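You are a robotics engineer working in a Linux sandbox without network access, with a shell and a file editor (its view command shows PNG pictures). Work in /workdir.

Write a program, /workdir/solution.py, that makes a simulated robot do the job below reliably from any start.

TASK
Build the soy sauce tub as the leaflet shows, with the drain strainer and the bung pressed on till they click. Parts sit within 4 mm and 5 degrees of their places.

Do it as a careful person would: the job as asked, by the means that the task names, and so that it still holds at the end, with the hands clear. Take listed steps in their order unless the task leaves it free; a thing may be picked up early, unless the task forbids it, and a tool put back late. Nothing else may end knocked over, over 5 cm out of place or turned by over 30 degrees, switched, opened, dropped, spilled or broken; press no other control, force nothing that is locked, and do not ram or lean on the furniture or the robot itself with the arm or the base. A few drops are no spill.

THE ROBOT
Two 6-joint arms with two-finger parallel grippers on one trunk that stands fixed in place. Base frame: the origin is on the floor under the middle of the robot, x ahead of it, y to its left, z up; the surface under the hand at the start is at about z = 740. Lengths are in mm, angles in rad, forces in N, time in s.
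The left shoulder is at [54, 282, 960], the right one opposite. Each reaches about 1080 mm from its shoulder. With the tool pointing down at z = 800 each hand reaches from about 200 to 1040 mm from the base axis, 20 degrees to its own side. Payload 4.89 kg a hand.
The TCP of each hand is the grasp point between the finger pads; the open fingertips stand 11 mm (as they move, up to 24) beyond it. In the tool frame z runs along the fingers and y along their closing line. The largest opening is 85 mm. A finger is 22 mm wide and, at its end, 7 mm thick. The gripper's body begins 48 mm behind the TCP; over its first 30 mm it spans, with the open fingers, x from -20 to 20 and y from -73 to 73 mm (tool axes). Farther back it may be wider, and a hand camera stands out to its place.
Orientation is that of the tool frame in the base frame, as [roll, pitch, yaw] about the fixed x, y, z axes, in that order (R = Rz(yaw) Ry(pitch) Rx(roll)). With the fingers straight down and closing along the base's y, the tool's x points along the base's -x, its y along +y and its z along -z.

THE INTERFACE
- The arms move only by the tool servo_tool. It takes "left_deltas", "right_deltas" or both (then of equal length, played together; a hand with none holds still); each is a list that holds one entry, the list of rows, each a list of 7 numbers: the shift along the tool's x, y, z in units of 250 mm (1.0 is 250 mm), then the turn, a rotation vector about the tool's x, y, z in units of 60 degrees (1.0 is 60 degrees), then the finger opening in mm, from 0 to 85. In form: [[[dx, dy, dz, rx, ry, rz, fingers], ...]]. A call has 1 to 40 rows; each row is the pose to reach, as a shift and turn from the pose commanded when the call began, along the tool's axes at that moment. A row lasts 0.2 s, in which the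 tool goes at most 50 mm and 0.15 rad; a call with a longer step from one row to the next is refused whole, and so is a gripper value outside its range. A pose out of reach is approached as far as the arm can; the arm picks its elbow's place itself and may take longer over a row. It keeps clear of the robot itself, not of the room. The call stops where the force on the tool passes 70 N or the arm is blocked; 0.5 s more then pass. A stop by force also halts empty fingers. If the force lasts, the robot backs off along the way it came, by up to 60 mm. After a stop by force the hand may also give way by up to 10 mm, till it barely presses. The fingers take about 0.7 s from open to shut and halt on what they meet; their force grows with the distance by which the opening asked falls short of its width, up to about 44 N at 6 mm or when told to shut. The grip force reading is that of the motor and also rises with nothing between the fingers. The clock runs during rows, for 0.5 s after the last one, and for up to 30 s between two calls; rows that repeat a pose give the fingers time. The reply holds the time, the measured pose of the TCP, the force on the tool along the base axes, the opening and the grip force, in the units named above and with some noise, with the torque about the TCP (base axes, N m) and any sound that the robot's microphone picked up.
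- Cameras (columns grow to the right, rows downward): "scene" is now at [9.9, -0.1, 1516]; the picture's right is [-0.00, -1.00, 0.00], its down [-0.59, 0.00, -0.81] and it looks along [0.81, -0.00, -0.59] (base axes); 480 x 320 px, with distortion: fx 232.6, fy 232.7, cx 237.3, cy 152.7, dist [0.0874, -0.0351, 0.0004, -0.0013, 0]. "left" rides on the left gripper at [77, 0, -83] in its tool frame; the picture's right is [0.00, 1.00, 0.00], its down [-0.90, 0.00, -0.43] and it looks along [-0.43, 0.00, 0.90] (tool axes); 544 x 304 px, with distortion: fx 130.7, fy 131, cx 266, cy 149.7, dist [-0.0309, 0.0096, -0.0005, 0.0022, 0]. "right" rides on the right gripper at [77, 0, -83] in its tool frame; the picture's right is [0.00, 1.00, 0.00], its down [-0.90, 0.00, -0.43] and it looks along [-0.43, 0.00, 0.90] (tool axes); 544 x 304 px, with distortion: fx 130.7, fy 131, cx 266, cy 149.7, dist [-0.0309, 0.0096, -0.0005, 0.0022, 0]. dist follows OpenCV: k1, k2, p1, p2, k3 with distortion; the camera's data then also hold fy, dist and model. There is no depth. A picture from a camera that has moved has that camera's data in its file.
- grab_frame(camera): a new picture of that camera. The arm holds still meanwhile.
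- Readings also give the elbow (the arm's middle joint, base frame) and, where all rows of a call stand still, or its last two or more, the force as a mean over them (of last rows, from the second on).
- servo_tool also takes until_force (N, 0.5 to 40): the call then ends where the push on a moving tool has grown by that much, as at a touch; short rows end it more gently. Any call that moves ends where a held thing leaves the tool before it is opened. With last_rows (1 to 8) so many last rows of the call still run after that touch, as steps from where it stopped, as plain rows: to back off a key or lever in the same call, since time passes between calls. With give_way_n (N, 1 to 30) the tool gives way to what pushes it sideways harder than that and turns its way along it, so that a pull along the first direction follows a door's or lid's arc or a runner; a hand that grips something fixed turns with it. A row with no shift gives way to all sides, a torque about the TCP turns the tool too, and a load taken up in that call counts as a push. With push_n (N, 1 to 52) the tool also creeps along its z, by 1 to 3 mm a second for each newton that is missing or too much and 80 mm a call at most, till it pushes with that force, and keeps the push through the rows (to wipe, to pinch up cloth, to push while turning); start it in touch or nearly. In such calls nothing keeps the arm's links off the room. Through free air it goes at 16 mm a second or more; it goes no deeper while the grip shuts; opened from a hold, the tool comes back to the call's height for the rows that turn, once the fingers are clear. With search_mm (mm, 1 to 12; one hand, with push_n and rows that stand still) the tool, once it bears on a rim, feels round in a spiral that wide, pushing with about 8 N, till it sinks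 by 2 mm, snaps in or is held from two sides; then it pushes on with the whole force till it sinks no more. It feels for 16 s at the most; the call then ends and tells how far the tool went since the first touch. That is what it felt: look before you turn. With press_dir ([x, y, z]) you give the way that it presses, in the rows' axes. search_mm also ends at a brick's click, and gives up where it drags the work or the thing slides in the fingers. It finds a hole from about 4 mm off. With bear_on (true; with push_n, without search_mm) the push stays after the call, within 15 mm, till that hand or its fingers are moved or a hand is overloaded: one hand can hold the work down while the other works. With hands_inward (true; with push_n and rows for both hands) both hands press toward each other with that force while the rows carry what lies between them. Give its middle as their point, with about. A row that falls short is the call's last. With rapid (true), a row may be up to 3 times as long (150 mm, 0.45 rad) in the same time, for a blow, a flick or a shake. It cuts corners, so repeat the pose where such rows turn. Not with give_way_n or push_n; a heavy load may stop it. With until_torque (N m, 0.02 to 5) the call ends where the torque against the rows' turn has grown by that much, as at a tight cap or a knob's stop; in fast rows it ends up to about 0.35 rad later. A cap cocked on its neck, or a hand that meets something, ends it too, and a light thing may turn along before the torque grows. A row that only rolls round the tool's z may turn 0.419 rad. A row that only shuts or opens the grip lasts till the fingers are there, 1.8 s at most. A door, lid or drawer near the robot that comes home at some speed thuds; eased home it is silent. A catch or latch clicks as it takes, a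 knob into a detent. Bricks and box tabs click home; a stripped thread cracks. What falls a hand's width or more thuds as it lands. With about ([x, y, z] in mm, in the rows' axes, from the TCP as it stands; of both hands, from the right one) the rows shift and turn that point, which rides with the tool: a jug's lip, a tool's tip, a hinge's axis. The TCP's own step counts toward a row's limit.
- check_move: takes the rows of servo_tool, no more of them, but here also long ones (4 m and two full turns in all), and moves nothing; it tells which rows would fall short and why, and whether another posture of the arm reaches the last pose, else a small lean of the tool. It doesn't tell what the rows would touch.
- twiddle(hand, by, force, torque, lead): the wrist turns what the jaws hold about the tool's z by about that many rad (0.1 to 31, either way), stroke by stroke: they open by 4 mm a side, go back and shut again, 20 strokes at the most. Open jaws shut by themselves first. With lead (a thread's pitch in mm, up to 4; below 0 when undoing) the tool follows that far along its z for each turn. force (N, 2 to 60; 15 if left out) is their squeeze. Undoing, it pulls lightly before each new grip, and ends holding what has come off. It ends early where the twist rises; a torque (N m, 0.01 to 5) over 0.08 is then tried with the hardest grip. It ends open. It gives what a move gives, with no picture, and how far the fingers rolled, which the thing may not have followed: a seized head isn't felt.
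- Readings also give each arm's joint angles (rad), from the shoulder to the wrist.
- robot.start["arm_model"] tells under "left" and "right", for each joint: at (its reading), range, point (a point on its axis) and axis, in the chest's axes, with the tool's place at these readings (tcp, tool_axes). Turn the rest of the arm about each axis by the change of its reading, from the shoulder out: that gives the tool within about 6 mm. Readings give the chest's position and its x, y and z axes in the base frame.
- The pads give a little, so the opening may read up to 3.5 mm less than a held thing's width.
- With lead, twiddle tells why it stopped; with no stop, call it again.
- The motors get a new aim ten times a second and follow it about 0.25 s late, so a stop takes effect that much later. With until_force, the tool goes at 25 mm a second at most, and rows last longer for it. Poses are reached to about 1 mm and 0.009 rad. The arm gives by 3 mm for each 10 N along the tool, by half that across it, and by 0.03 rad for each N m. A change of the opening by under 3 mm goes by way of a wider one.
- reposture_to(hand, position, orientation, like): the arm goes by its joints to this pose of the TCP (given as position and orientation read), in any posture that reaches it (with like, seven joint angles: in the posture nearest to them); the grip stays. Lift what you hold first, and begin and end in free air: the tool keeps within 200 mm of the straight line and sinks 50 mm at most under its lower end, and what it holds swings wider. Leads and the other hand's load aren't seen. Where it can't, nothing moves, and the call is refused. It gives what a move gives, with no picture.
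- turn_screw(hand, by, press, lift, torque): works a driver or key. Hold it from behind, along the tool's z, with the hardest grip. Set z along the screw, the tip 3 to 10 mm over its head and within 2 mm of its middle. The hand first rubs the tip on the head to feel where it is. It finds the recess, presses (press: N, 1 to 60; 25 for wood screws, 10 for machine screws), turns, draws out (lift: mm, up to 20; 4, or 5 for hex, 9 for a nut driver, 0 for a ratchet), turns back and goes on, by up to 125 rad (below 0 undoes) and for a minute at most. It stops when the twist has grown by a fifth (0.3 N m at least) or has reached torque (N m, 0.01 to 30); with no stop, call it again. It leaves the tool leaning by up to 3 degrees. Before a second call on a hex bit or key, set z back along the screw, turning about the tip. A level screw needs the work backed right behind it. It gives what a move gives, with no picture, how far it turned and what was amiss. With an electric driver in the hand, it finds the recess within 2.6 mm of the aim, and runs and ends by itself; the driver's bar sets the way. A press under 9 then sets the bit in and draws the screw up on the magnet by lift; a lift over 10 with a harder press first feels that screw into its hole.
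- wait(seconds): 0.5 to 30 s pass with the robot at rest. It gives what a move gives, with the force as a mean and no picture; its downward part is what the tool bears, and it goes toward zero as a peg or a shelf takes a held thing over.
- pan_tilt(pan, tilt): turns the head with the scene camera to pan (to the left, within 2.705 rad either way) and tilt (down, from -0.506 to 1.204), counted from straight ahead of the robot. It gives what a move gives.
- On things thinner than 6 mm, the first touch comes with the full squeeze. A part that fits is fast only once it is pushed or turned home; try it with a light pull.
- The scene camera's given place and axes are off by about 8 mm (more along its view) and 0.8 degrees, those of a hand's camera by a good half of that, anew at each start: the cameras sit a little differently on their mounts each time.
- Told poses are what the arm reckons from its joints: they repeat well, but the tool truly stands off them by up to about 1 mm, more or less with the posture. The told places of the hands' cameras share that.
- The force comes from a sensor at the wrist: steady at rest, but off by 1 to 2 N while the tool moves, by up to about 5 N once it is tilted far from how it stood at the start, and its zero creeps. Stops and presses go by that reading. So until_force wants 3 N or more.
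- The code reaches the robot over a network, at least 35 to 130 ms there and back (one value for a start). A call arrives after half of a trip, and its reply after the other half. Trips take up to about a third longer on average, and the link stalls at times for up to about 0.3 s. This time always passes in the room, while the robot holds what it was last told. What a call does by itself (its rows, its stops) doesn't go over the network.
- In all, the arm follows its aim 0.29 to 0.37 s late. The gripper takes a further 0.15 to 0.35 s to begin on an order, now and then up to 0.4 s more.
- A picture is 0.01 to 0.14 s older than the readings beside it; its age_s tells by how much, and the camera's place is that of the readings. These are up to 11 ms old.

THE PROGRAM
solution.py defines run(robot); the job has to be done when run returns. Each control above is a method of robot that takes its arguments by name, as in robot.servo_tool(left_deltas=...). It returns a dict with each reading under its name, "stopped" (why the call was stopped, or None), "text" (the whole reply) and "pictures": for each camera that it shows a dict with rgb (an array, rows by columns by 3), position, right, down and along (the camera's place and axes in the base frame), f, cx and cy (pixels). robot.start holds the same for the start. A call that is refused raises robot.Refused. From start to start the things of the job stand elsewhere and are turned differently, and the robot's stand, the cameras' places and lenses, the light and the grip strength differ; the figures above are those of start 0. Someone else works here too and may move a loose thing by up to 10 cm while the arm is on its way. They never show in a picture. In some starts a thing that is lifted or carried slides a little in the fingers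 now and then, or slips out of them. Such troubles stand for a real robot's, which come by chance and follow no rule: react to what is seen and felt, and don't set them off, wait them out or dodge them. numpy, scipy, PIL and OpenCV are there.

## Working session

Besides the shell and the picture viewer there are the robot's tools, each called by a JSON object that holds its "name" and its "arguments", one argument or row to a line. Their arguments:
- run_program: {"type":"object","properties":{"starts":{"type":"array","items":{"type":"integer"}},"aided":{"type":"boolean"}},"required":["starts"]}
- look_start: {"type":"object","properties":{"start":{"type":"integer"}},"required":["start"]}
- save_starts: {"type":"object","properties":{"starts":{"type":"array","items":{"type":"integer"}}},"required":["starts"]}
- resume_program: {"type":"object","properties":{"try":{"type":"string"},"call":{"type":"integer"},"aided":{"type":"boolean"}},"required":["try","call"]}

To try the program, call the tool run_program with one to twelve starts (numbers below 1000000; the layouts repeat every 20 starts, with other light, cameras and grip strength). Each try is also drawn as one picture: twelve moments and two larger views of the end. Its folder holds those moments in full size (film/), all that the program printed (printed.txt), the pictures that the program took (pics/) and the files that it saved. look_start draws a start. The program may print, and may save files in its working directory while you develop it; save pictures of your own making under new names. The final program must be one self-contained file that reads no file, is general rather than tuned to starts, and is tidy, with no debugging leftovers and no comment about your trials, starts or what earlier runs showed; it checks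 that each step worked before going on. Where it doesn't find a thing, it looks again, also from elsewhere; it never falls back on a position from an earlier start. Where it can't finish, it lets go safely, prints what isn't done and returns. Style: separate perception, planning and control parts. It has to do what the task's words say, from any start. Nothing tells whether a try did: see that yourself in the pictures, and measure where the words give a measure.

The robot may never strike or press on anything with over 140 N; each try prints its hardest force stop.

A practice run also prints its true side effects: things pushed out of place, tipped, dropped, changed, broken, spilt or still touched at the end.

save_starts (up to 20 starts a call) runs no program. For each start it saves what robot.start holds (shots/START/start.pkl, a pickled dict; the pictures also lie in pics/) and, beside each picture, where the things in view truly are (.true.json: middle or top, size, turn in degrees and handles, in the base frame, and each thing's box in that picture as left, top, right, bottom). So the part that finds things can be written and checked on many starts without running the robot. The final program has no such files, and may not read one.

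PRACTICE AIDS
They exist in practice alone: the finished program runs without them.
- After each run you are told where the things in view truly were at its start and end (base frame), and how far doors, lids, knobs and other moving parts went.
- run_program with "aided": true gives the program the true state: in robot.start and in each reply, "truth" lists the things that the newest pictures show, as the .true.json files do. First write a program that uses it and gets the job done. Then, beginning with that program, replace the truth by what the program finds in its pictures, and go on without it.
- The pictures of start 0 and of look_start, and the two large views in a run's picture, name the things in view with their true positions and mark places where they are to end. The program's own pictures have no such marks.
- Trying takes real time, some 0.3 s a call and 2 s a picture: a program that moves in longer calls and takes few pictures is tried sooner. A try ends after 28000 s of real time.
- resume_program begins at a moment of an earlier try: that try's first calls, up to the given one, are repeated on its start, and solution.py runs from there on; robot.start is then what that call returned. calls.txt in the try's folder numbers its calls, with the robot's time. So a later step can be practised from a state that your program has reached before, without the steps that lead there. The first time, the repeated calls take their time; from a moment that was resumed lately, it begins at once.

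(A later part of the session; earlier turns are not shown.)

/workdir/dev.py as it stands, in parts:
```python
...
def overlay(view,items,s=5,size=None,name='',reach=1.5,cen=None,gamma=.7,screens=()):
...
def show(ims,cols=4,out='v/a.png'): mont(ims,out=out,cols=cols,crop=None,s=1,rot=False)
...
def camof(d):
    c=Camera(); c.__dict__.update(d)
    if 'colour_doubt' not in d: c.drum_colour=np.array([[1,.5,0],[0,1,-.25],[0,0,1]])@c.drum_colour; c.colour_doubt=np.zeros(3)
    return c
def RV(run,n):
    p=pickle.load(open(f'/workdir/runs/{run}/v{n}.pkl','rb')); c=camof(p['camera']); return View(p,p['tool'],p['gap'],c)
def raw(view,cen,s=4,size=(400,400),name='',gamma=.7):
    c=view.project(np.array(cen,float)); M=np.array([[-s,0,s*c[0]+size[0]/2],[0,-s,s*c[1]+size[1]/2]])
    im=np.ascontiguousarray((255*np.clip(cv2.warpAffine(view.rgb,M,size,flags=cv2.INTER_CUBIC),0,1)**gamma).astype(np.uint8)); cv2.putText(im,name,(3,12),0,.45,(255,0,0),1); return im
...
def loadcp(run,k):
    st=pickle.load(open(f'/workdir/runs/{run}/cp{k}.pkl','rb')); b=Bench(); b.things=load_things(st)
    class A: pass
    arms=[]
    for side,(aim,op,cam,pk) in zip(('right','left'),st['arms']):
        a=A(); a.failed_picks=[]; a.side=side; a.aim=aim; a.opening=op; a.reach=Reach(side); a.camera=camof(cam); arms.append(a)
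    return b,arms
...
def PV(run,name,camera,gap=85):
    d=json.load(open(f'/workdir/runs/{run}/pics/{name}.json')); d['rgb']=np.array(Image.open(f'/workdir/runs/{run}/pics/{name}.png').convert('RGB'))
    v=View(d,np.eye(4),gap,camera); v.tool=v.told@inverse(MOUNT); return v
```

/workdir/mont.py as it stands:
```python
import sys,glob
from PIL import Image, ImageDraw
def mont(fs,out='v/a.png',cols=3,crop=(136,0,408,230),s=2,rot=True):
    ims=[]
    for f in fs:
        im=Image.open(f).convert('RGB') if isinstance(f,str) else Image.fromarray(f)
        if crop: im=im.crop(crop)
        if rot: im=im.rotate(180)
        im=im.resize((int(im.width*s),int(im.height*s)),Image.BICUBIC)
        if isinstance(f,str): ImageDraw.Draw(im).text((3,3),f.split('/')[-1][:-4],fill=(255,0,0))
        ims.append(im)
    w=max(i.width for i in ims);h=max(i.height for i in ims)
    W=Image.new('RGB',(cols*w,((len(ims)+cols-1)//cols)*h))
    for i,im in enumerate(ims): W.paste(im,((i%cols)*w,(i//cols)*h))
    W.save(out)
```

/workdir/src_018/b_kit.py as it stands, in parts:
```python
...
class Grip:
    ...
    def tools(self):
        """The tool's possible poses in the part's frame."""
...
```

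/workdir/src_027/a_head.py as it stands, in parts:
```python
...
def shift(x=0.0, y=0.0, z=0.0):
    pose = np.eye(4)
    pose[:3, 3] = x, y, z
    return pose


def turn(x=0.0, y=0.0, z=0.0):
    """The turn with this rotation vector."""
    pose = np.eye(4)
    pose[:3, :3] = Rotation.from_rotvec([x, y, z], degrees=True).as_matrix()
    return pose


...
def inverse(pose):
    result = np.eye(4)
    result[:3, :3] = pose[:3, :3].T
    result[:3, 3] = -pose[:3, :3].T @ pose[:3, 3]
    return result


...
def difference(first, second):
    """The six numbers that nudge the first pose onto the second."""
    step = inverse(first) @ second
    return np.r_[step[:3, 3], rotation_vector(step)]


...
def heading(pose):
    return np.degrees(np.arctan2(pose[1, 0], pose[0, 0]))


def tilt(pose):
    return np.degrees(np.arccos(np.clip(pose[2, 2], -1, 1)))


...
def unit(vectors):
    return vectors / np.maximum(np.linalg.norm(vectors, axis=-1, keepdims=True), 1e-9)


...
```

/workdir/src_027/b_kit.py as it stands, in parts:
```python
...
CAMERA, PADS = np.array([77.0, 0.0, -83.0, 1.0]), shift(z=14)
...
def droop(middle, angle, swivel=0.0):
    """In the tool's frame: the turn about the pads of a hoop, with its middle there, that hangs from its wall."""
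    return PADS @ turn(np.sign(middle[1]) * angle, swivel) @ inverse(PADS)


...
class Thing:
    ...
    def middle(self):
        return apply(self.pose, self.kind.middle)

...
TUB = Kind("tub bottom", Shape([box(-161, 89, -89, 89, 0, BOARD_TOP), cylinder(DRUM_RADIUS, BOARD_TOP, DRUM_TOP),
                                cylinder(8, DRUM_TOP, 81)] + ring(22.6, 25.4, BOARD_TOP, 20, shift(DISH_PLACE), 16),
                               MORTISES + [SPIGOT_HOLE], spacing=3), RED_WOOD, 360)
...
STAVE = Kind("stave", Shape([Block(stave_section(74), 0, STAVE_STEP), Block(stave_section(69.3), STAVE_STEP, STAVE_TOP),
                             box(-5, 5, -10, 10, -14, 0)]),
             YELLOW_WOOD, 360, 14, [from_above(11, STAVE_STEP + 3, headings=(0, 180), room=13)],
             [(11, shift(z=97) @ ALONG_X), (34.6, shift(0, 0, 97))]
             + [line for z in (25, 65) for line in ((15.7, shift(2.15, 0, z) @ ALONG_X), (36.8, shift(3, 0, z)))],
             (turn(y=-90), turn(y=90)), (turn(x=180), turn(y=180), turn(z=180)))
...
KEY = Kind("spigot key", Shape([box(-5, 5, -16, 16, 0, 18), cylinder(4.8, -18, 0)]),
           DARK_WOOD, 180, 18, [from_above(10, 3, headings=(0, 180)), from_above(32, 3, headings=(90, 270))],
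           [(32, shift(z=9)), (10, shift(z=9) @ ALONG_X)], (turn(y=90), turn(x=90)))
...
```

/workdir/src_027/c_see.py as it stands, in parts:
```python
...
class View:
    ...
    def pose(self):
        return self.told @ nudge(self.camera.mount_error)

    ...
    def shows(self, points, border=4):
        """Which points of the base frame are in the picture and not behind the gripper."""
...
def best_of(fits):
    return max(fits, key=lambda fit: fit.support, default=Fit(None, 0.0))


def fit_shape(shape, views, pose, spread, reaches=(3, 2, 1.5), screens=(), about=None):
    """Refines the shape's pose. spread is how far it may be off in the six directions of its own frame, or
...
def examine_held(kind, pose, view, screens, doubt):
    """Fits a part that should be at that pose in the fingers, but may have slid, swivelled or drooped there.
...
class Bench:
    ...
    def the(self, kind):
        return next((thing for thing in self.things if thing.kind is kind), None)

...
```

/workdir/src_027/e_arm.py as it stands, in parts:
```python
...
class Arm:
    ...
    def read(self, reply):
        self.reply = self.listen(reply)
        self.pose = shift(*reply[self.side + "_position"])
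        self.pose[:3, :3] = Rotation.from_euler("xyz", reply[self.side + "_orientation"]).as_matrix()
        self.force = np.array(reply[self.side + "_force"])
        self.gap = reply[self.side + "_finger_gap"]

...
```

```bash
cd /workdir && cat > /tmp/r50.py <<'EOF'
import sys; sys.path.insert(0,'/workdir')
exec(open('/workdir/dev.py').read())
run='027_start50'
b,arms=loadcp('028_start50',4)
cams={a.side:a.camera for a in arms}
key=b.the(KEY); print(key.pose[:3,3],heading(key.pose),heading(b.the(TUB).pose))
ims=[]
for f in sorted(glob.glob(f'runs/{run}/pics/*.png')):
    n=os.path.basename(f)[:-4]
    if int(n[:3])<101: continue
    v=PV(run,n,cams[n[4:]],20)
    d=np.linalg.norm(v.pose[:3,3]-key.middle)
    if d>260 or not v.shows(key.middle[None])[0]: continue
    fits=[fit_shape(KEY.shape,[v],key.pose@turn(z=a),(2,2,1,1,1,5),(3,3,2,1.5)) for a in (0,-8,8)]
    f=best_of(fits)
    print(n,round(d),round(f.support,2),f.count,difference(key.pose,f.pose))
    if n[:3] in ('101','107','369','371','289','294','301','306'): ims.append(raw(v,key.middle,s=7,size=(450,400),name=n))
show(ims,4)
EOF
python /tmp/r50.py
```

```text
[768.54 -57.17 792.5 ] -4.270724266413897 -4.270724266413895
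101_right 157 0.44 87 [-3.39 -0.49 -0.56  0.15  0.33  4.93]
107_right 156 0.59 78 [-1.99 -0.21  0.64  0.2   1.52  4.53]
116_right 257 0.51 119 [-2.68 -1.31 -1.08 -0.14 -0.46  6.73]
133_right 245 0.46 114 [-2.61  0.5   1.27  0.4   0.1  -0.26]
139_right 245 0.37 114 [-2.29  0.45  0.4   0.27  0.23 -0.89]
168_left 200 0.54 70 [-0.77  0.88 -0.47 -0.33 -0.56 -0.79]
185_left 255 0.61 114 [-3.08  1.17 -0.87  0.19  0.18  6.59]
191_left 257 0.44 113 [-2.45  0.14 -0.13  0.73 -0.03  2.64]
202_left 236 0.43 77 [-2.63  1.33 -0.24 -0.24  1.87  1.71]
207_left 244 0.49 105 [-2.21  0.9  -0.28 -0.51  0.91  2.79]
218_left 205 0.5 106 [-0.82  1.14 -0.29  0.56 -0.48 -1.98]
235_left 180 0.67 64 [-1.9   0.2   0.01 -0.76  1.18  6.92]
251_left 216 0.66 105 [-1.73  0.05 -0.36 -0.04 -0.84  8.36]
256_left 226 0.52 75 [-2.01  0.12 -0.47 -0.02 -0.64  6.89]
267_left 188 0.52 91 [ 0.55  0.06 -1.27  0.17 -3.46 -2.76]
283_left 229 0.76 75 [-1.07  0.98 -0.41  0.01 -1.27  2.46]
289_left 239 0.71 72 [-1.91  1.66  0.12 -0.13  0.13  2.28]
301_left 246 0.62 76 [  2.29   0.54   0.03  -0.31  -1.04 -13.76]
312_right 231 0.41 82 [-2.85 -3.34 -0.58 -1.08 -1.19  4.93]
346_left 250 0.61 109 [-2.33  1.38 -0.59  0.74  0.03  6.65]
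359_left 240 0.65 69 [-2.36  0.99 -0.23 -0.37  0.09  3.96]
365_left 247 0.75 71 [-1.82  1.4  -0.07 -0.62 -0.07  3.73]
369_right 221 0.55 101 [-2.21  1.77 -0.1  -0.24  0.39  4.94]
371_right 156 0.51 78 [-0.98  0.02 -0.95  0.65 -0.51 11.04]
```

View /workdir/v/a.png

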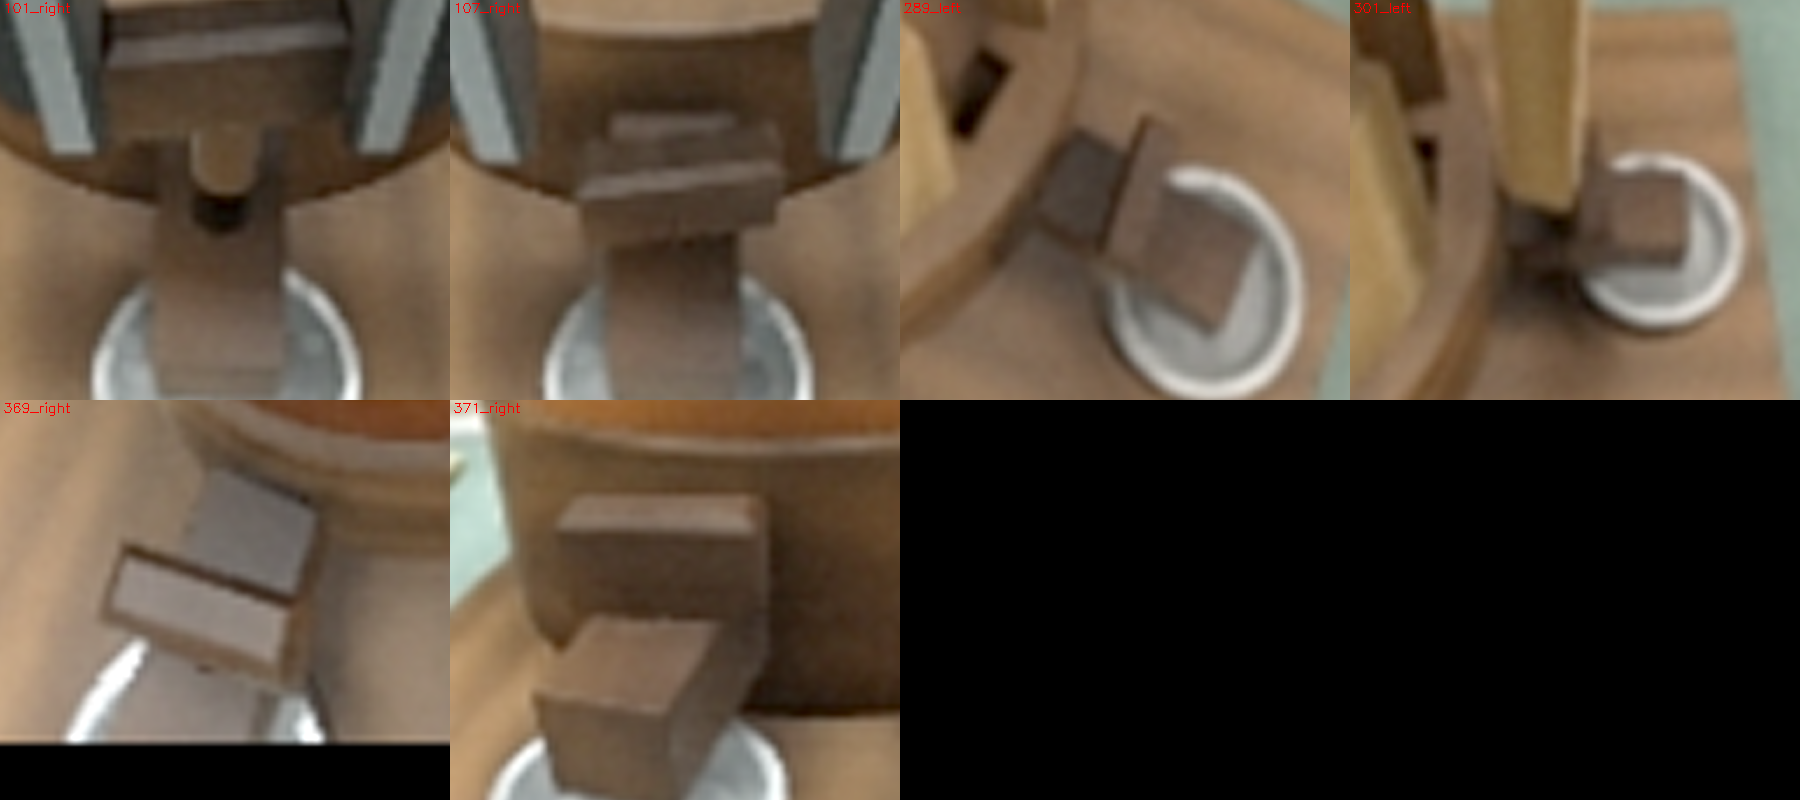

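```bash
cd /workdir && grep -h "== spigot key" runs/0{18,25,26}_*/log.txt | cut -c1-70 | awk '{print $4,$(NF-2),$(NF-1)}' | sort | uniq -c; cat sim.py; sed -n 1,80p fake.py
```

```text
      1 right -407.5] 0.00
      1 right -409.8] 0.00
      1 right -410.3] 0.00
      2 right -410.6] 0.00
      1 right -410.7] 0.00
      1 right -410.8] 0.00
     20 right 0.00 32
      1 right ] 0.00
"""planning check with a kinematic robot and true positions"""
import os,sys,time,json; sys.path.insert(0,'/workdir'); from fake import Fake
import glob
for f in sorted(glob.glob('/workdir/src/[a-z]_*.py')): exec(compile(open(f).read(),f,'exec'))
LOG=[]
note=lambda *a:LOG.append(a); keep_view=checkpoint=note_truth=sabotage=lambda *a:None; fit_shape=lambda s,v,p,*a,**k:Fit(p,1)
examine=lambda k,p,*a:Fit(p,1); examine_held=examine; Bench.check=Bench.sits=Job.has_clicked=lambda *a:True; Arm.look=lambda s:None
_pc=plan_step
def plan_step(*a):
    global CUR,SLOW; t=time.time(); CUR=_pc(*a); SLOW=max(SLOW,time.time()-t); return CUR
_sf=Arm.set_fingers
def sf(s,o): _sf(s,o); s.gap=max(o,CUR.grip.width)
Arm.set_fingers=sf; Job.check_hold=lambda *a:None
_seat=Job.seat
def seat(s,c):
    r=_seat(s,c); c.arm.move(c.stations(s.bench)[2]); return r
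Job.seat=seat
_fs=Job.feels_seated
Job.feels_seated=lambda s,a,t:_fs(s,a,t) or True
Job.inspect=lambda s:None
def oracle(st):
    t=json.load(open(f'/workdir/shots/{st}/pics/000_scene.true.json'))['things'][0]
    tub=upright(*t['centre'][:2],740,t['yaw']+90)@shift(36); tray=upright(788,235,740)
    T=[Thing(TUB,tub),Thing(STAVE_TRAY,tray),Thing(HOOP_TRAY,upright(788,-325,740)),Thing(STRAINER,upright(903.7,-413.3,750)),Thing(DISH,upright(738,135,750)),Thing(SPIGOT,upright(788.3,-381.3,768.2,90)),Thing(KEY,upright(688,-410,768)),
       Thing(BROAD_HOOP,upright(871,-263,750)),Thing(NARROW_HOOP,upright(701,-263,750)),Thing(LID,upright(698.6,294.8,757)),Thing(BUNG,upright(663,165,764))]
    return T+[Thing(STAVE,p,STAVE_TRAY) for p in rack_places(tray)]
if __name__=='__main__':
  for st in map(int,sys.argv[1:]):
    T=oracle(st); tub=T[0].pose
    def survey(s): s.bench.things=T
    Job.survey=survey; r=Fake(st); LOG.clear(); SLOW=0; t0=time.process_time(); run(r)
    print(st,tub[:2,3],'%.0f'%heading(tub),'notouch',sum(l[0]=='NO TOUCH' for l in LOG),'sim %.0f cpu %.0f slowest %.1f'%(r.t,time.process_time()-t0,SLOW),' '.join('%s%.0f'%(l[2][0],l[4])+('(%d%d)'%(l[3][0]>860,round((l[3][1]-115)/48)) if 'stave' in l[1] else '') for l in LOG if l[0]=='=='))
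"""kinematic stand-in for the robot: checks row limits and counts time"""
import pickle,numpy as np
from scipy.spatial.transform import Rotation as Ro
class Fake:
    class Refused(Exception): pass
    def __init__(s,st):
        s.start=pickle.load(open(f'/workdir/shots/{st}/start.pkl','rb')); s.rep=dict(s.start); s.t=0
    def servo_tool(s,**k):
        for side in ('left','right'):
            if side+'_deltas' not in k: continue
            rows=np.array(k[side+'_deltas'][0]); assert 1<=len(rows)<=40
            P=np.vstack([np.zeros(3),rows[:,:3]*250]); Q=Ro.from_rotvec(np.vstack([np.zeros(3),rows[:,3:6]*np.pi/3]))
            assert np.linalg.norm(np.diff(P,axis=0),axis=1).max()<=50,'step'; assert (Q[:-1].inv()*Q[1:]).magnitude().max()<=.15,('turn',(Q[:-1].inv()*Q[1:]).magnitude().max())
            R=Ro.from_euler('xyz',s.rep[side+'_orientation']); s.rep[side+'_position']=list(s.rep[side+'_position']+R.apply(P[-1])); s.rep[side+'_orientation']=list((R*Q[-1]).as_euler('xyz'))
            s.rep[side+'_finger_gap']=rows[-1,6]
        s.t+=.2*len(rows)+.6; s.rep['time_s']=s.t; return dict(s.rep)
    def grab_frame(s,camera): return s.start
```

```bash
cd /workdir && python - <<'EOF'
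import re,glob,numpy as np
M=[];G=[]
for f in glob.glob('runs/026_*/log.txt'):
    for l in open(f):
        if l.startswith('mouth 4'): M.append([float(x) for x in re.findall(r'-?\d+\.\d*',l)[:3]])
        if l.startswith('gripped'): G.append([float(x) for x in re.findall(r'-?\d+\.\d*',l)[1:4]])
for A in (M,G):
    A=np.array(A); r=np.linalg.norm(A[:,:2],axis=1); print(len(A),np.percentile(r,[50,75,90,97,100]),np.percentile(A[:,2],[0,3,50,97,100]))
EOF
for f in runs/026_*/log.txt runs/025_start{28,29,30,31,35,36,37}/log.txt; do awk '/^== /{last=$2" "$3" "$4" "$(NF-2)} /^SEARCH/{print last, $0}' $f | grep "^stave" | sed -E 's/ +/ /g' | cut -c1-50; done; grep -h "^in hand" runs/026_*/log.txt | wc -l
```

```text
203 [0.4472136  0.64031242 0.80622577 1.12378785 1.3       ] [-0.8   -0.694  0.     0.8    4.2  ]
204 [0.4472136  0.60827625 0.79430749 0.97922196 1.21655251] [-1.4 -0.6  0.1  0.9  1.3]
stave 1 right 40.00 SEARCH [1.4 1.9 0.1] [-0.8 -0.
stave 7 left 30.00 SEARCH [2.7 0.4 0. ] [-0.1 0. 0
stave 11 left 25.00 SEARCH [ 0.1 -2.3 -0. ] [-0.7 
stave 4 left 35.00 SEARCH [ 0.7 -0.4 13.1] [-0.9 -
stave 4 left 35.00 SEARCH [-5.1 -3. 13.2] [ 2.4 -0
stave 4 left 35.00 SEARCH [-1.4 -5.3 13.4] [2.6 1.
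stave 4 left 35.00 SEARCH [1.1 4.8 1.2] [-0.3 -0.4
stave 2 right 35.00 SEARCH [0.5 2.4 1.2] [ 0.1 -0.
stave 9 left 0.00 SEARCH [-0.4 -1.2 1.1] [1. 0.4 0
stave 11 left 30.00 SEARCH [ 0.4 1.4 -0. ] [-0.7 1
stave 11 left 10.00 SEARCH [ 0.7 0.1 13.3] [-1.1 -
stave 11 left 10.00 SEARCH [ 5.8 1.3 13.6] [-4.7 0
stave 11 left 10.00 SEARCH [ 4.3 4.1 14.2] [-5.6 1
stave 11 left 10.00 SEARCH [ 4. -4.7 0.1] [-0.1 0.
stave 3 left 45.00 SEARCH [ 0.1 -4. 5.2] [1.2 1. 3
stave 3 left 45.00 SEARCH [-1.5 -4.4 3.6] [1.1 1.2
stave 10 left 30.00 SEARCH [ 0.3 -0.2 13. ] [-3.4 
stave 10 left 30.00 SEARCH [ 5.8 0.4 14.1] [-5. -2
stave 10 left 30.00 SEARCH [-3.8 4.5 13.8] [-3.3 -
stave 10 left 30.00 SEARCH [-0.1 -1.9 0. ] [-2.1 -
stave 11 left 10.00 SEARCH [ 3.3 -3.9 0.2] [-0.9 -
stave 8 left 40.00 SEARCH [-0.9 -0.6 1. ] [-2.1 -0
stave 11 left 25.00 SEARCH [ 3.2 0.4 -1.6] [ 0.1 -
stave 6 left 30.00 SEARCH [-0. 0. -0.3] [ 0.9 -0.4
stave 10 left 35.00 SEARCH [ 0. 0.5 12.9] [ 0.3 -0
stave 10 left 35.00 SEARCH [-5.8 -0.1 11.6] [ 4.4 
stave 10 left 35.00 SEARCH [ 4.7 -2.7 -0.3] [ 0.9 
stave 12 left 5.00 SEARCH [ 3.8 0.9 -1.4] [ 0.7 -0
218
```

```bash
cd /workdir && cat > /tmp/r52f.py <<'EOF'
import sys; sys.path.insert(0,'/workdir')
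exec(open('/workdir/dev.py').read())
run='027_start52'
b,arms=loadcp('028_start52',4)
cams={k:camof(v) for k,v in pickle.load(open(f'/tmp/cams_{run}.pkl','rb')).items()}
g=STAVE.grips[0]
ims=[]
for n in (202,212,221,230,239,241):
    v=PV(run,f'{n}_left',cams['left'],11)
    k=np.argmin([np.linalg.norm(difference(v.tool,t)[3:]) for t in g.tools]); tool=g.tools[k]
    pose=v.tool@inverse(tool); pads=v.tool@PADS
    res=[]
    for slide in (-6,-3,0,3,6):
      for sw in (0,-3,3,-6,6,-10,10,-14,14,-18,18):
        st=v.tool@droop(np.ones(3),0,sw)@inverse(tool)@shift(0,slide,0)
        f=fit_shape(STAVE.shape,[v],st,(1.5,.4,1.5,.4,1.5,.5),about=pads)
        res.append((f.support,slide,sw,difference(pose,f.pose),f.pose))
    res.sort(key=lambda r:-r[0])
    f=examine_held(STAVE,pose,v,[],1)
    print(n,'plain',round(f.support,2),difference(pose,f.pose))
    for r in res[:4]: print('   ',round(r[0],2),r[1:4])
    ims.append(overlay(v,[(STAVE.shape,res[0][4])],s=3.5,size=(300,500),name=str(n)))
show(ims,6)
EOF
python /tmp/r52f.py
```

```text
202 plain 0.59 [ 0.1   0.84  0.18  0.4   0.   -0.4 ]
    0.83 (-6, 0, array([-0.26, -4.45,  0.52,  0.36,  0.13,  0.18]))
    0.83 (-6, 3, array([-0.24, -3.96,  0.32,  1.2 ,  0.07,  0.17]))
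    0.82 (-3, 0, array([-0.25, -4.12,  1.02, -0.51,  0.15,  0.13]))
    0.8 (-3, -3, array([-0.24, -4.2 ,  1.17, -1.08,  0.15,  0.09]))
212 plain 0.51 [ 0.04 -0.23 -0.21 -0.07  0.07 -0.53]
    0.88 (-3, 0, array([-0.73, -5.25,  2.32, -0.76,  0.49,  0.01]))
    0.88 (-6, 0, array([-0.72, -5.54,  2.  ,  0.1 ,  0.44,  0.06]))
    0.86 (-6, -3, array([-0.73, -5.96,  2.12, -0.62,  0.46,  0.07]))
    0.86 (-6, -6, array([ -0.86, -12.08,   3.56,  -4.34,   0.56,   0.21]))
221 plain 0.65 [ 1.97 -0.41  1.14  0.05 -1.13 -0.54]
    0.8 (-6, -3, array([  1.46, -10.67,   2.81,  -3.61,  -0.79,   0.22]))
    0.8 (-3, -6, array([  1.46, -10.43,   3.34,  -4.99,  -0.75,   0.11]))
    0.79 (-6, -6, array([  1.44, -10.74,   2.98,  -4.16,  -0.75,   0.19]))
    0.77 (0, -6, array([  1.42, -12.2 ,   1.97,  -6.83,  -0.67,   0.06]))
230 plain 0.65 [ 0.59  2.07 -0.6   0.81 -0.23 -0.59]
    0.79 (-6, -10, array([ -1.17, -19.94,   2.72,  -8.64,   0.71,   0.07]))
    0.79 (-3, -10, array([ -1.16, -19.79,   2.92,  -9.46,   0.72,  -0.01]))
    0.78 (0, -14, array([ -1.15, -19.08,   4.23, -11.78,   0.8 ,  -0.24]))
    0.77 (0, -10, array([ -1.16, -19.66,   3.2 , -10.67,   0.74,  -0.14]))
239 plain 0.54 [ 1.64 -0.95  1.45 -0.04 -0.93 -0.68]
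    0.78 (-6, -18, array([ -0.59, -33.03,   9.23, -16.88,   0.38,   0.44]))
    0.75 (-6, -14, array([ -0.31, -27.83,   8.11, -13.59,   0.14,   0.15]))
    0.74 (-3, -18, array([ -0.43, -29.6 ,   7.81, -16.34,   0.27,   0.1 ]))
    0.72 (0, -18, array([ -0.41, -29.03,   8.26, -17.21,   0.35,  -0.  ]))
241 plain 0.49 [ 0.51 -0.9   0.74 -0.14 -0.45 -0.32]
    0.7 (-6, -14, array([  0.66, -30.21,   5.77, -13.74,  -0.55,  -0.3 ]))
    0.68 (-3, -18, array([  0.62, -34.51,   7.75, -17.95,  -0.5 ,  -0.29]))
    0.68 (-6, -18, array([  0.64, -36.29,   7.59, -17.62,  -0.54,  -0.29]))
    0.65 (-6, -10, array([  1.15, -25.84,   4.44, -11.11,  -0.87,  -0.52]))
```

```bash
cd /workdir && cat > /tmp/ih3.py <<'EOF'
import sys; sys.path.insert(0,'/workdir')
exec(open('/workdir/dev.py').read())
g=STAVE.grips[0]
out=[]
for d in sys.argv[1:]:
    run=os.path.basename(d); L=open(f'{d}/log.txt').read().split('\n'); cp=0; cur=None; view=None
    for i,l in enumerate(L):
        if l.startswith('checkpoint'): cp=int(l.split()[1])
        if l.startswith('== '): cur=l; tries=0
        if l.startswith('  view'): view=int(l.split()[1])
        if l.startswith('in hand') and cur.startswith('== stave') and cur.split()[-2]=='11':
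            tries+=1
            nxt=[]
            for m in L[i+1:]:
                if m.startswith(('  view','checkpoint')): break
                if m.startswith(('push','SEARCH')): nxt.append(re.sub(' +',' ',m)[:26])
            v=RV(run,view); b,arms=loadcp(run,cp)
            cand=[t for t in g.tools if tilt(v.tool@inverse(t))<2.6]
            if not cand: continue
            tub=b.the(TUB).pose
            tool=max(cand,key=lambda t:(v.tool@inverse(t))[:2,0]@unit(v.tool[:2,3]-tub[:2,3]))
            pose=v.tool@inverse(tool); pads=v.tool@PADS
            sol=[(t.kind.shape,t.pose) for t in b.things if t.step is not None or t.kind is TUB]
            f=fit_shape(STAVE.shape,[v],pose,(1,.3,.7,.4,.6,.5),screens=sol,about=pads)
            res=[]
            for slide,sw in itertools.product((-5,0,5),(0,-4,4,-9,9)):
                st=v.tool@droop(np.ones(3),0,sw)@inverse(tool)@shift(0,slide,0)
                h=fit_shape(STAVE.shape,[v],st,(2,.4,1.5,.4,2,.5),screens=sol,about=pads)
                res.append((h.support,slide,sw,difference(f.pose,h.pose)))
            res.sort(key=lambda r:-r[0])
            print(run[4:],view,cur.split()[2],'lean',cur.split()[-3],'try',tries,'plain %.2f'%f.support,'best %.2f'%res[0][0],'gain %.2f'%(res[0][0]-f.support),np.round(res[0][3][:4],1),'|',' ; '.join(nxt),flush=True)
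EOF
(python /tmp/ih3.py runs/026_start3* runs/025_start{28,29,30,31,32} > /tmp/ih3a.txt 2>&1 &  python /tmp/ih3.py runs/026_start4* runs/025_start{35,36} > /tmp/ih3b.txt 2>&1; wait); wc -l /tmp/ih3?.txt; tail -2 /tmp/ih3a.txt
```

```text
0 /tmp/ih3a.txt
0 /tmp/ih3b.txt
0 total
```

```bash
cd /workdir && grep -m3 "== stave" runs/026_start38/log.txt; sed -i "s/cur.split()\[-2\]=='11'/' 11 ' in cur[cur.index(']'):]+' '/; s/cur.split()\[-3\]/cur[cur.index(']')+1:].split()[0]/" /tmp/ih3.py; (python /tmp/ih3.py runs/026_start3* runs/025_start{28,29,30,31} > /tmp/ih3a.txt 2>&1 &  python /tmp/ih3.py runs/026_start4* runs/025_start{35,36} > /tmp/ih3b.txt 2>&1; wait); wc -l /tmp/ih3?.txt; tail -2 /tmp/ih3a.txt
```

```text
== stave 1 right [816.5 117.6] 40.00 11 243.00
== stave 2 right [816.5 165.6] 40.00 11 277.80
== stave 3 left [816.4 213.6] 45.00 11 201.00
0 /tmp/ih3a.txt
0 /tmp/ih3b.txt
0 total
```

```bash
cd /workdir && ls -d runs/026_start3*; grep -n "in hand" /tmp/ih3.py; grep -m5 -n "in hand" runs/026_start38/log.txt; python - <<'EOF'
import sys; sys.path.insert(0,'/workdir')
exec(open('/workdir/dev.py').read())
v=RV('026_start38',40); print(sorted(tilt(v.tool@inverse(t)) for t in STAVE.grips[0].tools)[:4]); print(sys.argv)
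EOF
```

```text
runs/026_start38
runs/026_start39
11:        if l.startswith('in hand') and cur.startswith('== stave') and ' 11 ' in cur[cur.index(']'):]+' ':
61:in hand 0.58 [ 1.1  1.  -0.1  0.1 -0.7 -0. ]
65:in hand 0.74 [-0.6  0.2  0.9 -0.1  0.4  0. ]
73:in hand 0.60 [ 0.5  0.2  0.8  0.  -0.7 -0. ]
82:in hand 0.61 [ 0.8  0.3  0.9  0.  -0.7 -0. ]
91:in hand 0.59 [ 0.7  0.3  0.8  0.1 -0.7  0. ]
[np.float64(0.19956633942908253), np.float64(0.19956633942908253), np.float64(4.880595373318173), np.float64(4.880595373318173)]
['-']
```

```bash
cd /workdir && cat /tmp/ih3.py | head -12; timeout 60 python /tmp/ih3.py runs/026_start38 | head -5; echo rc $?
```

```text
import sys; sys.path.insert(0,'/workdir')
exec(open('/workdir/dev.py').read())
g=STAVE.grips[0]
out=[]
for d in sys.argv[1:]:
    run=os.path.basename(d); L=open(f'{d}/log.txt').read().split('\n'); cp=0; cur=None; view=None
    for i,l in enumerate(L):
        if l.startswith('checkpoint'): cp=int(l.split()[1])
        if l.startswith('== '): cur=l; tries=0
        if l.startswith('  view'): view=int(l.split()[1])
        if l.startswith('in hand') and cur.startswith('== stave') and ' 11 ' in cur[cur.index(']'):]+' ':
            tries+=1
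rc 0
```

```bash
cd /workdir && sed -n 13,40p /tmp/ih3.py | cut -c1-150; cat mont.py | head -20
```

```text
            nxt=[]
            for m in L[i+1:]:
                if m.startswith(('  view','checkpoint')): break
                if m.startswith(('push','SEARCH')): nxt.append(re.sub(' +',' ',m)[:26])
            v=RV(run,view); b,arms=loadcp(run,cp)
            cand=[t for t in g.tools if tilt(v.tool@inverse(t))<2.6]
            if not cand: continue
            tub=b.the(TUB).pose
            tool=max(cand,key=lambda t:(v.tool@inverse(t))[:2,0]@unit(v.tool[:2,3]-tub[:2,3]))
            pose=v.tool@inverse(tool); pads=v.tool@PADS
            sol=[(t.kind.shape,t.pose) for t in b.things if t.step is not None or t.kind is TUB]
            f=fit_shape(STAVE.shape,[v],pose,(1,.3,.7,.4,.6,.5),screens=sol,about=pads)
            res=[]
            for slide,sw in itertools.product((-5,0,5),(0,-4,4,-9,9)):
                st=v.tool@droop(np.ones(3),0,sw)@inverse(tool)@shift(0,slide,0)
                h=fit_shape(STAVE.shape,[v],st,(2,.4,1.5,.4,2,.5),screens=sol,about=pads)
                res.append((h.support,slide,sw,difference(f.pose,h.pose)))
            res.sort(key=lambda r:-r[0])
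            print(run[4:],view,cur.split()[2],'lean',cur[cur.index(']')+1:].split()[0],'try',tries,'plain %.2f'%f.support,'best %.2f'%res[0][0],'gain 
import sys,glob
from PIL import Image, ImageDraw
def mont(fs,out='v/a.png',cols=3,crop=(136,0,408,230),s=2,rot=True):
    ims=[]
    for f in fs:
        im=Image.open(f).convert('RGB') if isinstance(f,str) else Image.fromarray(f)
        if crop: im=im.crop(crop)
        if rot: im=im.rotate(180)
        im=im.resize((int(im.width*s),int(im.height*s)),Image.BICUBIC)
        if isinstance(f,str): ImageDraw.Draw(im).text((3,3),f.split('/')[-1][:-4],fill=(255,0,0))
        ims.append(im)
    w=max(i.width for i in ims);h=max(i.height for i in ims)
    W=Image.new('RGB',(cols*w,((len(ims)+cols-1)//cols)*h))
    for i,im in enumerate(ims): W.paste(im,((i%cols)*w,(i//cols)*h))
    W.save(out)
```

```bash
cd /workdir && sed -i 's/^            if not cand: continue/            if not cand: print("nocand",view); continue/; s/^    for i,l in enumerate(L):/    print(run,len(L))\n    for i,l in enumerate(L):/' /tmp/ih3.py; timeout 100 python /tmp/ih3.py runs/026_start38 2>&1 | head -5; grep -n "argv\|exit" dev.py src/*.py
```

```text
(no output)
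```

```bash
cd /workdir && ls /tmp/*.py; python -X importtime -c "pass" 2>/dev/null; timeout 100 python /tmp/ih3.py runs/026_start38; echo rc $?; cp /tmp/ih3.py x/ih3.py; timeout 40 python x/ih3.py runs/026_start38; echo rc $?
```

```text
/tmp/c.py
/tmp/col.py
/tmp/col2.py
/tmp/final_a.py
/tmp/h1.py
/tmp/h2.py
/tmp/h3.py
/tmp/i47.py
/tmp/ih.py
/tmp/ih2.py
/tmp/ih3.py
/tmp/nt.py
/tmp/p.py
/tmp/r50.py
/tmp/r52.py
/tmp/r52b.py
/tmp/r52c.py
/tmp/r52d.py
/tmp/r52e.py
/tmp/r52f.py
/tmp/s.py
/tmp/sd.py
/tmp/sol_dev.py
/tmp/sol_v1.py
/tmp/t.py
/tmp/t2.py
/tmp/t3.py
/tmp/t4.py
/tmp/top.py
/tmp/u.py
rc 0
026_start38 448
start38 41 1 lean 40.00 try 1 plain 0.71 best 0.73 gain 0.02 [-0.  -7.9  1.5 -4.3] | push 10 12.42 [-0.3 0.9 12 ; push 14 12.32 [-0.5 0.6 12 ; SEARCH [1.4 1.9 0.1] [-0.8 ; push 10 0.00 [1.3 1.8 0. ]
start38 44 2 lean 40.00 try 1 plain 0.62 best 0.66 gain 0.04 [-0.  -2.1  2.5 -0.3] | push 10 -1.50 [ 0.2 0.4 -1
start38 47 3 lean 45.00 try 1 plain 0.60 best 0.68 gain 0.07 [ 0.3 -6.2 -0.2 -3.4] | push 10 -1.05 [ 0.2 0.5 -1
start38 50 4 lean 25.00 try 1 plain 0.64 best 0.68 gain 0.04 [-0.1  0.7 -1.   3.8] | push 10 -0.96 [-0.2 -0.1 -
start38 53 5 lean 35.00 try 1 plain 0.73 best 0.78 gain 0.05 [ 0.1 -3.6  0.5 -4.9] | push 10 -0.97 [ 0.9 0.8 -1
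start38 56 6 lean 35.00 try 1 plain 0.55 best 0.75 gain 0.19 [-0.4  2.9  0.  -2.4] | push 10 -0.44 [ 0. -0.6 -0
start38 59 7 lean 30.00 try 1 plain 0.63 best 0.68 gain 0.06 [-0.1  5.3 -0.2  3. ] | push 10 13.04 [-0.2 0.7 13 ; push 14 12.94 [ 0.3 0.5 12 ; SEARCH [2.7 0.4 0. ] [-0.1 ; push 10 0.00 [2.4 0.3 0. ]
start38 62 8 lean 25.00 try 1 plain 0.73 best 0.83 gain 0.10 [-0.  -1.4 -0.2  0.4] | push 10 -1.04 [-0.6 -0.5 -
start38 65 9 lean 0.00 try 1 plain 0.55 best 0.80 gain 0.25 [-0.6 -7.7 -1.  -2. ] | push 10 -1.73 [-0.7 -0.3 -
start38 68 10 lean 30.00 try 1 plain 0.69 best 0.75 gain 0.07 [ 0.1 -0.5  0.5  1.5] | push 10 -1.30 [ 0.9 -0.2 -
start38 71 11 lean 25.00 try 1 plain 0.64 best 0.76 gain 0.12 [ 0.1  7.8 -0.5  8.3] | push 10 12.60 [-0.1 1. 12. ; push 14 12.60 [-0.2 0.7 12 ; SEARCH [ 0.1 -2.3 -0. ] [- ; push 10 -0.11 [ 0.1 -2.1 -
start38 74 12 lean 5.00 try 1 plain 0.79 best 0.80 gain 0.01 [-0.  -0.   1.7  0.3] | push 10 -1.32 [ 0.2 0.1 -1
rc 0
```

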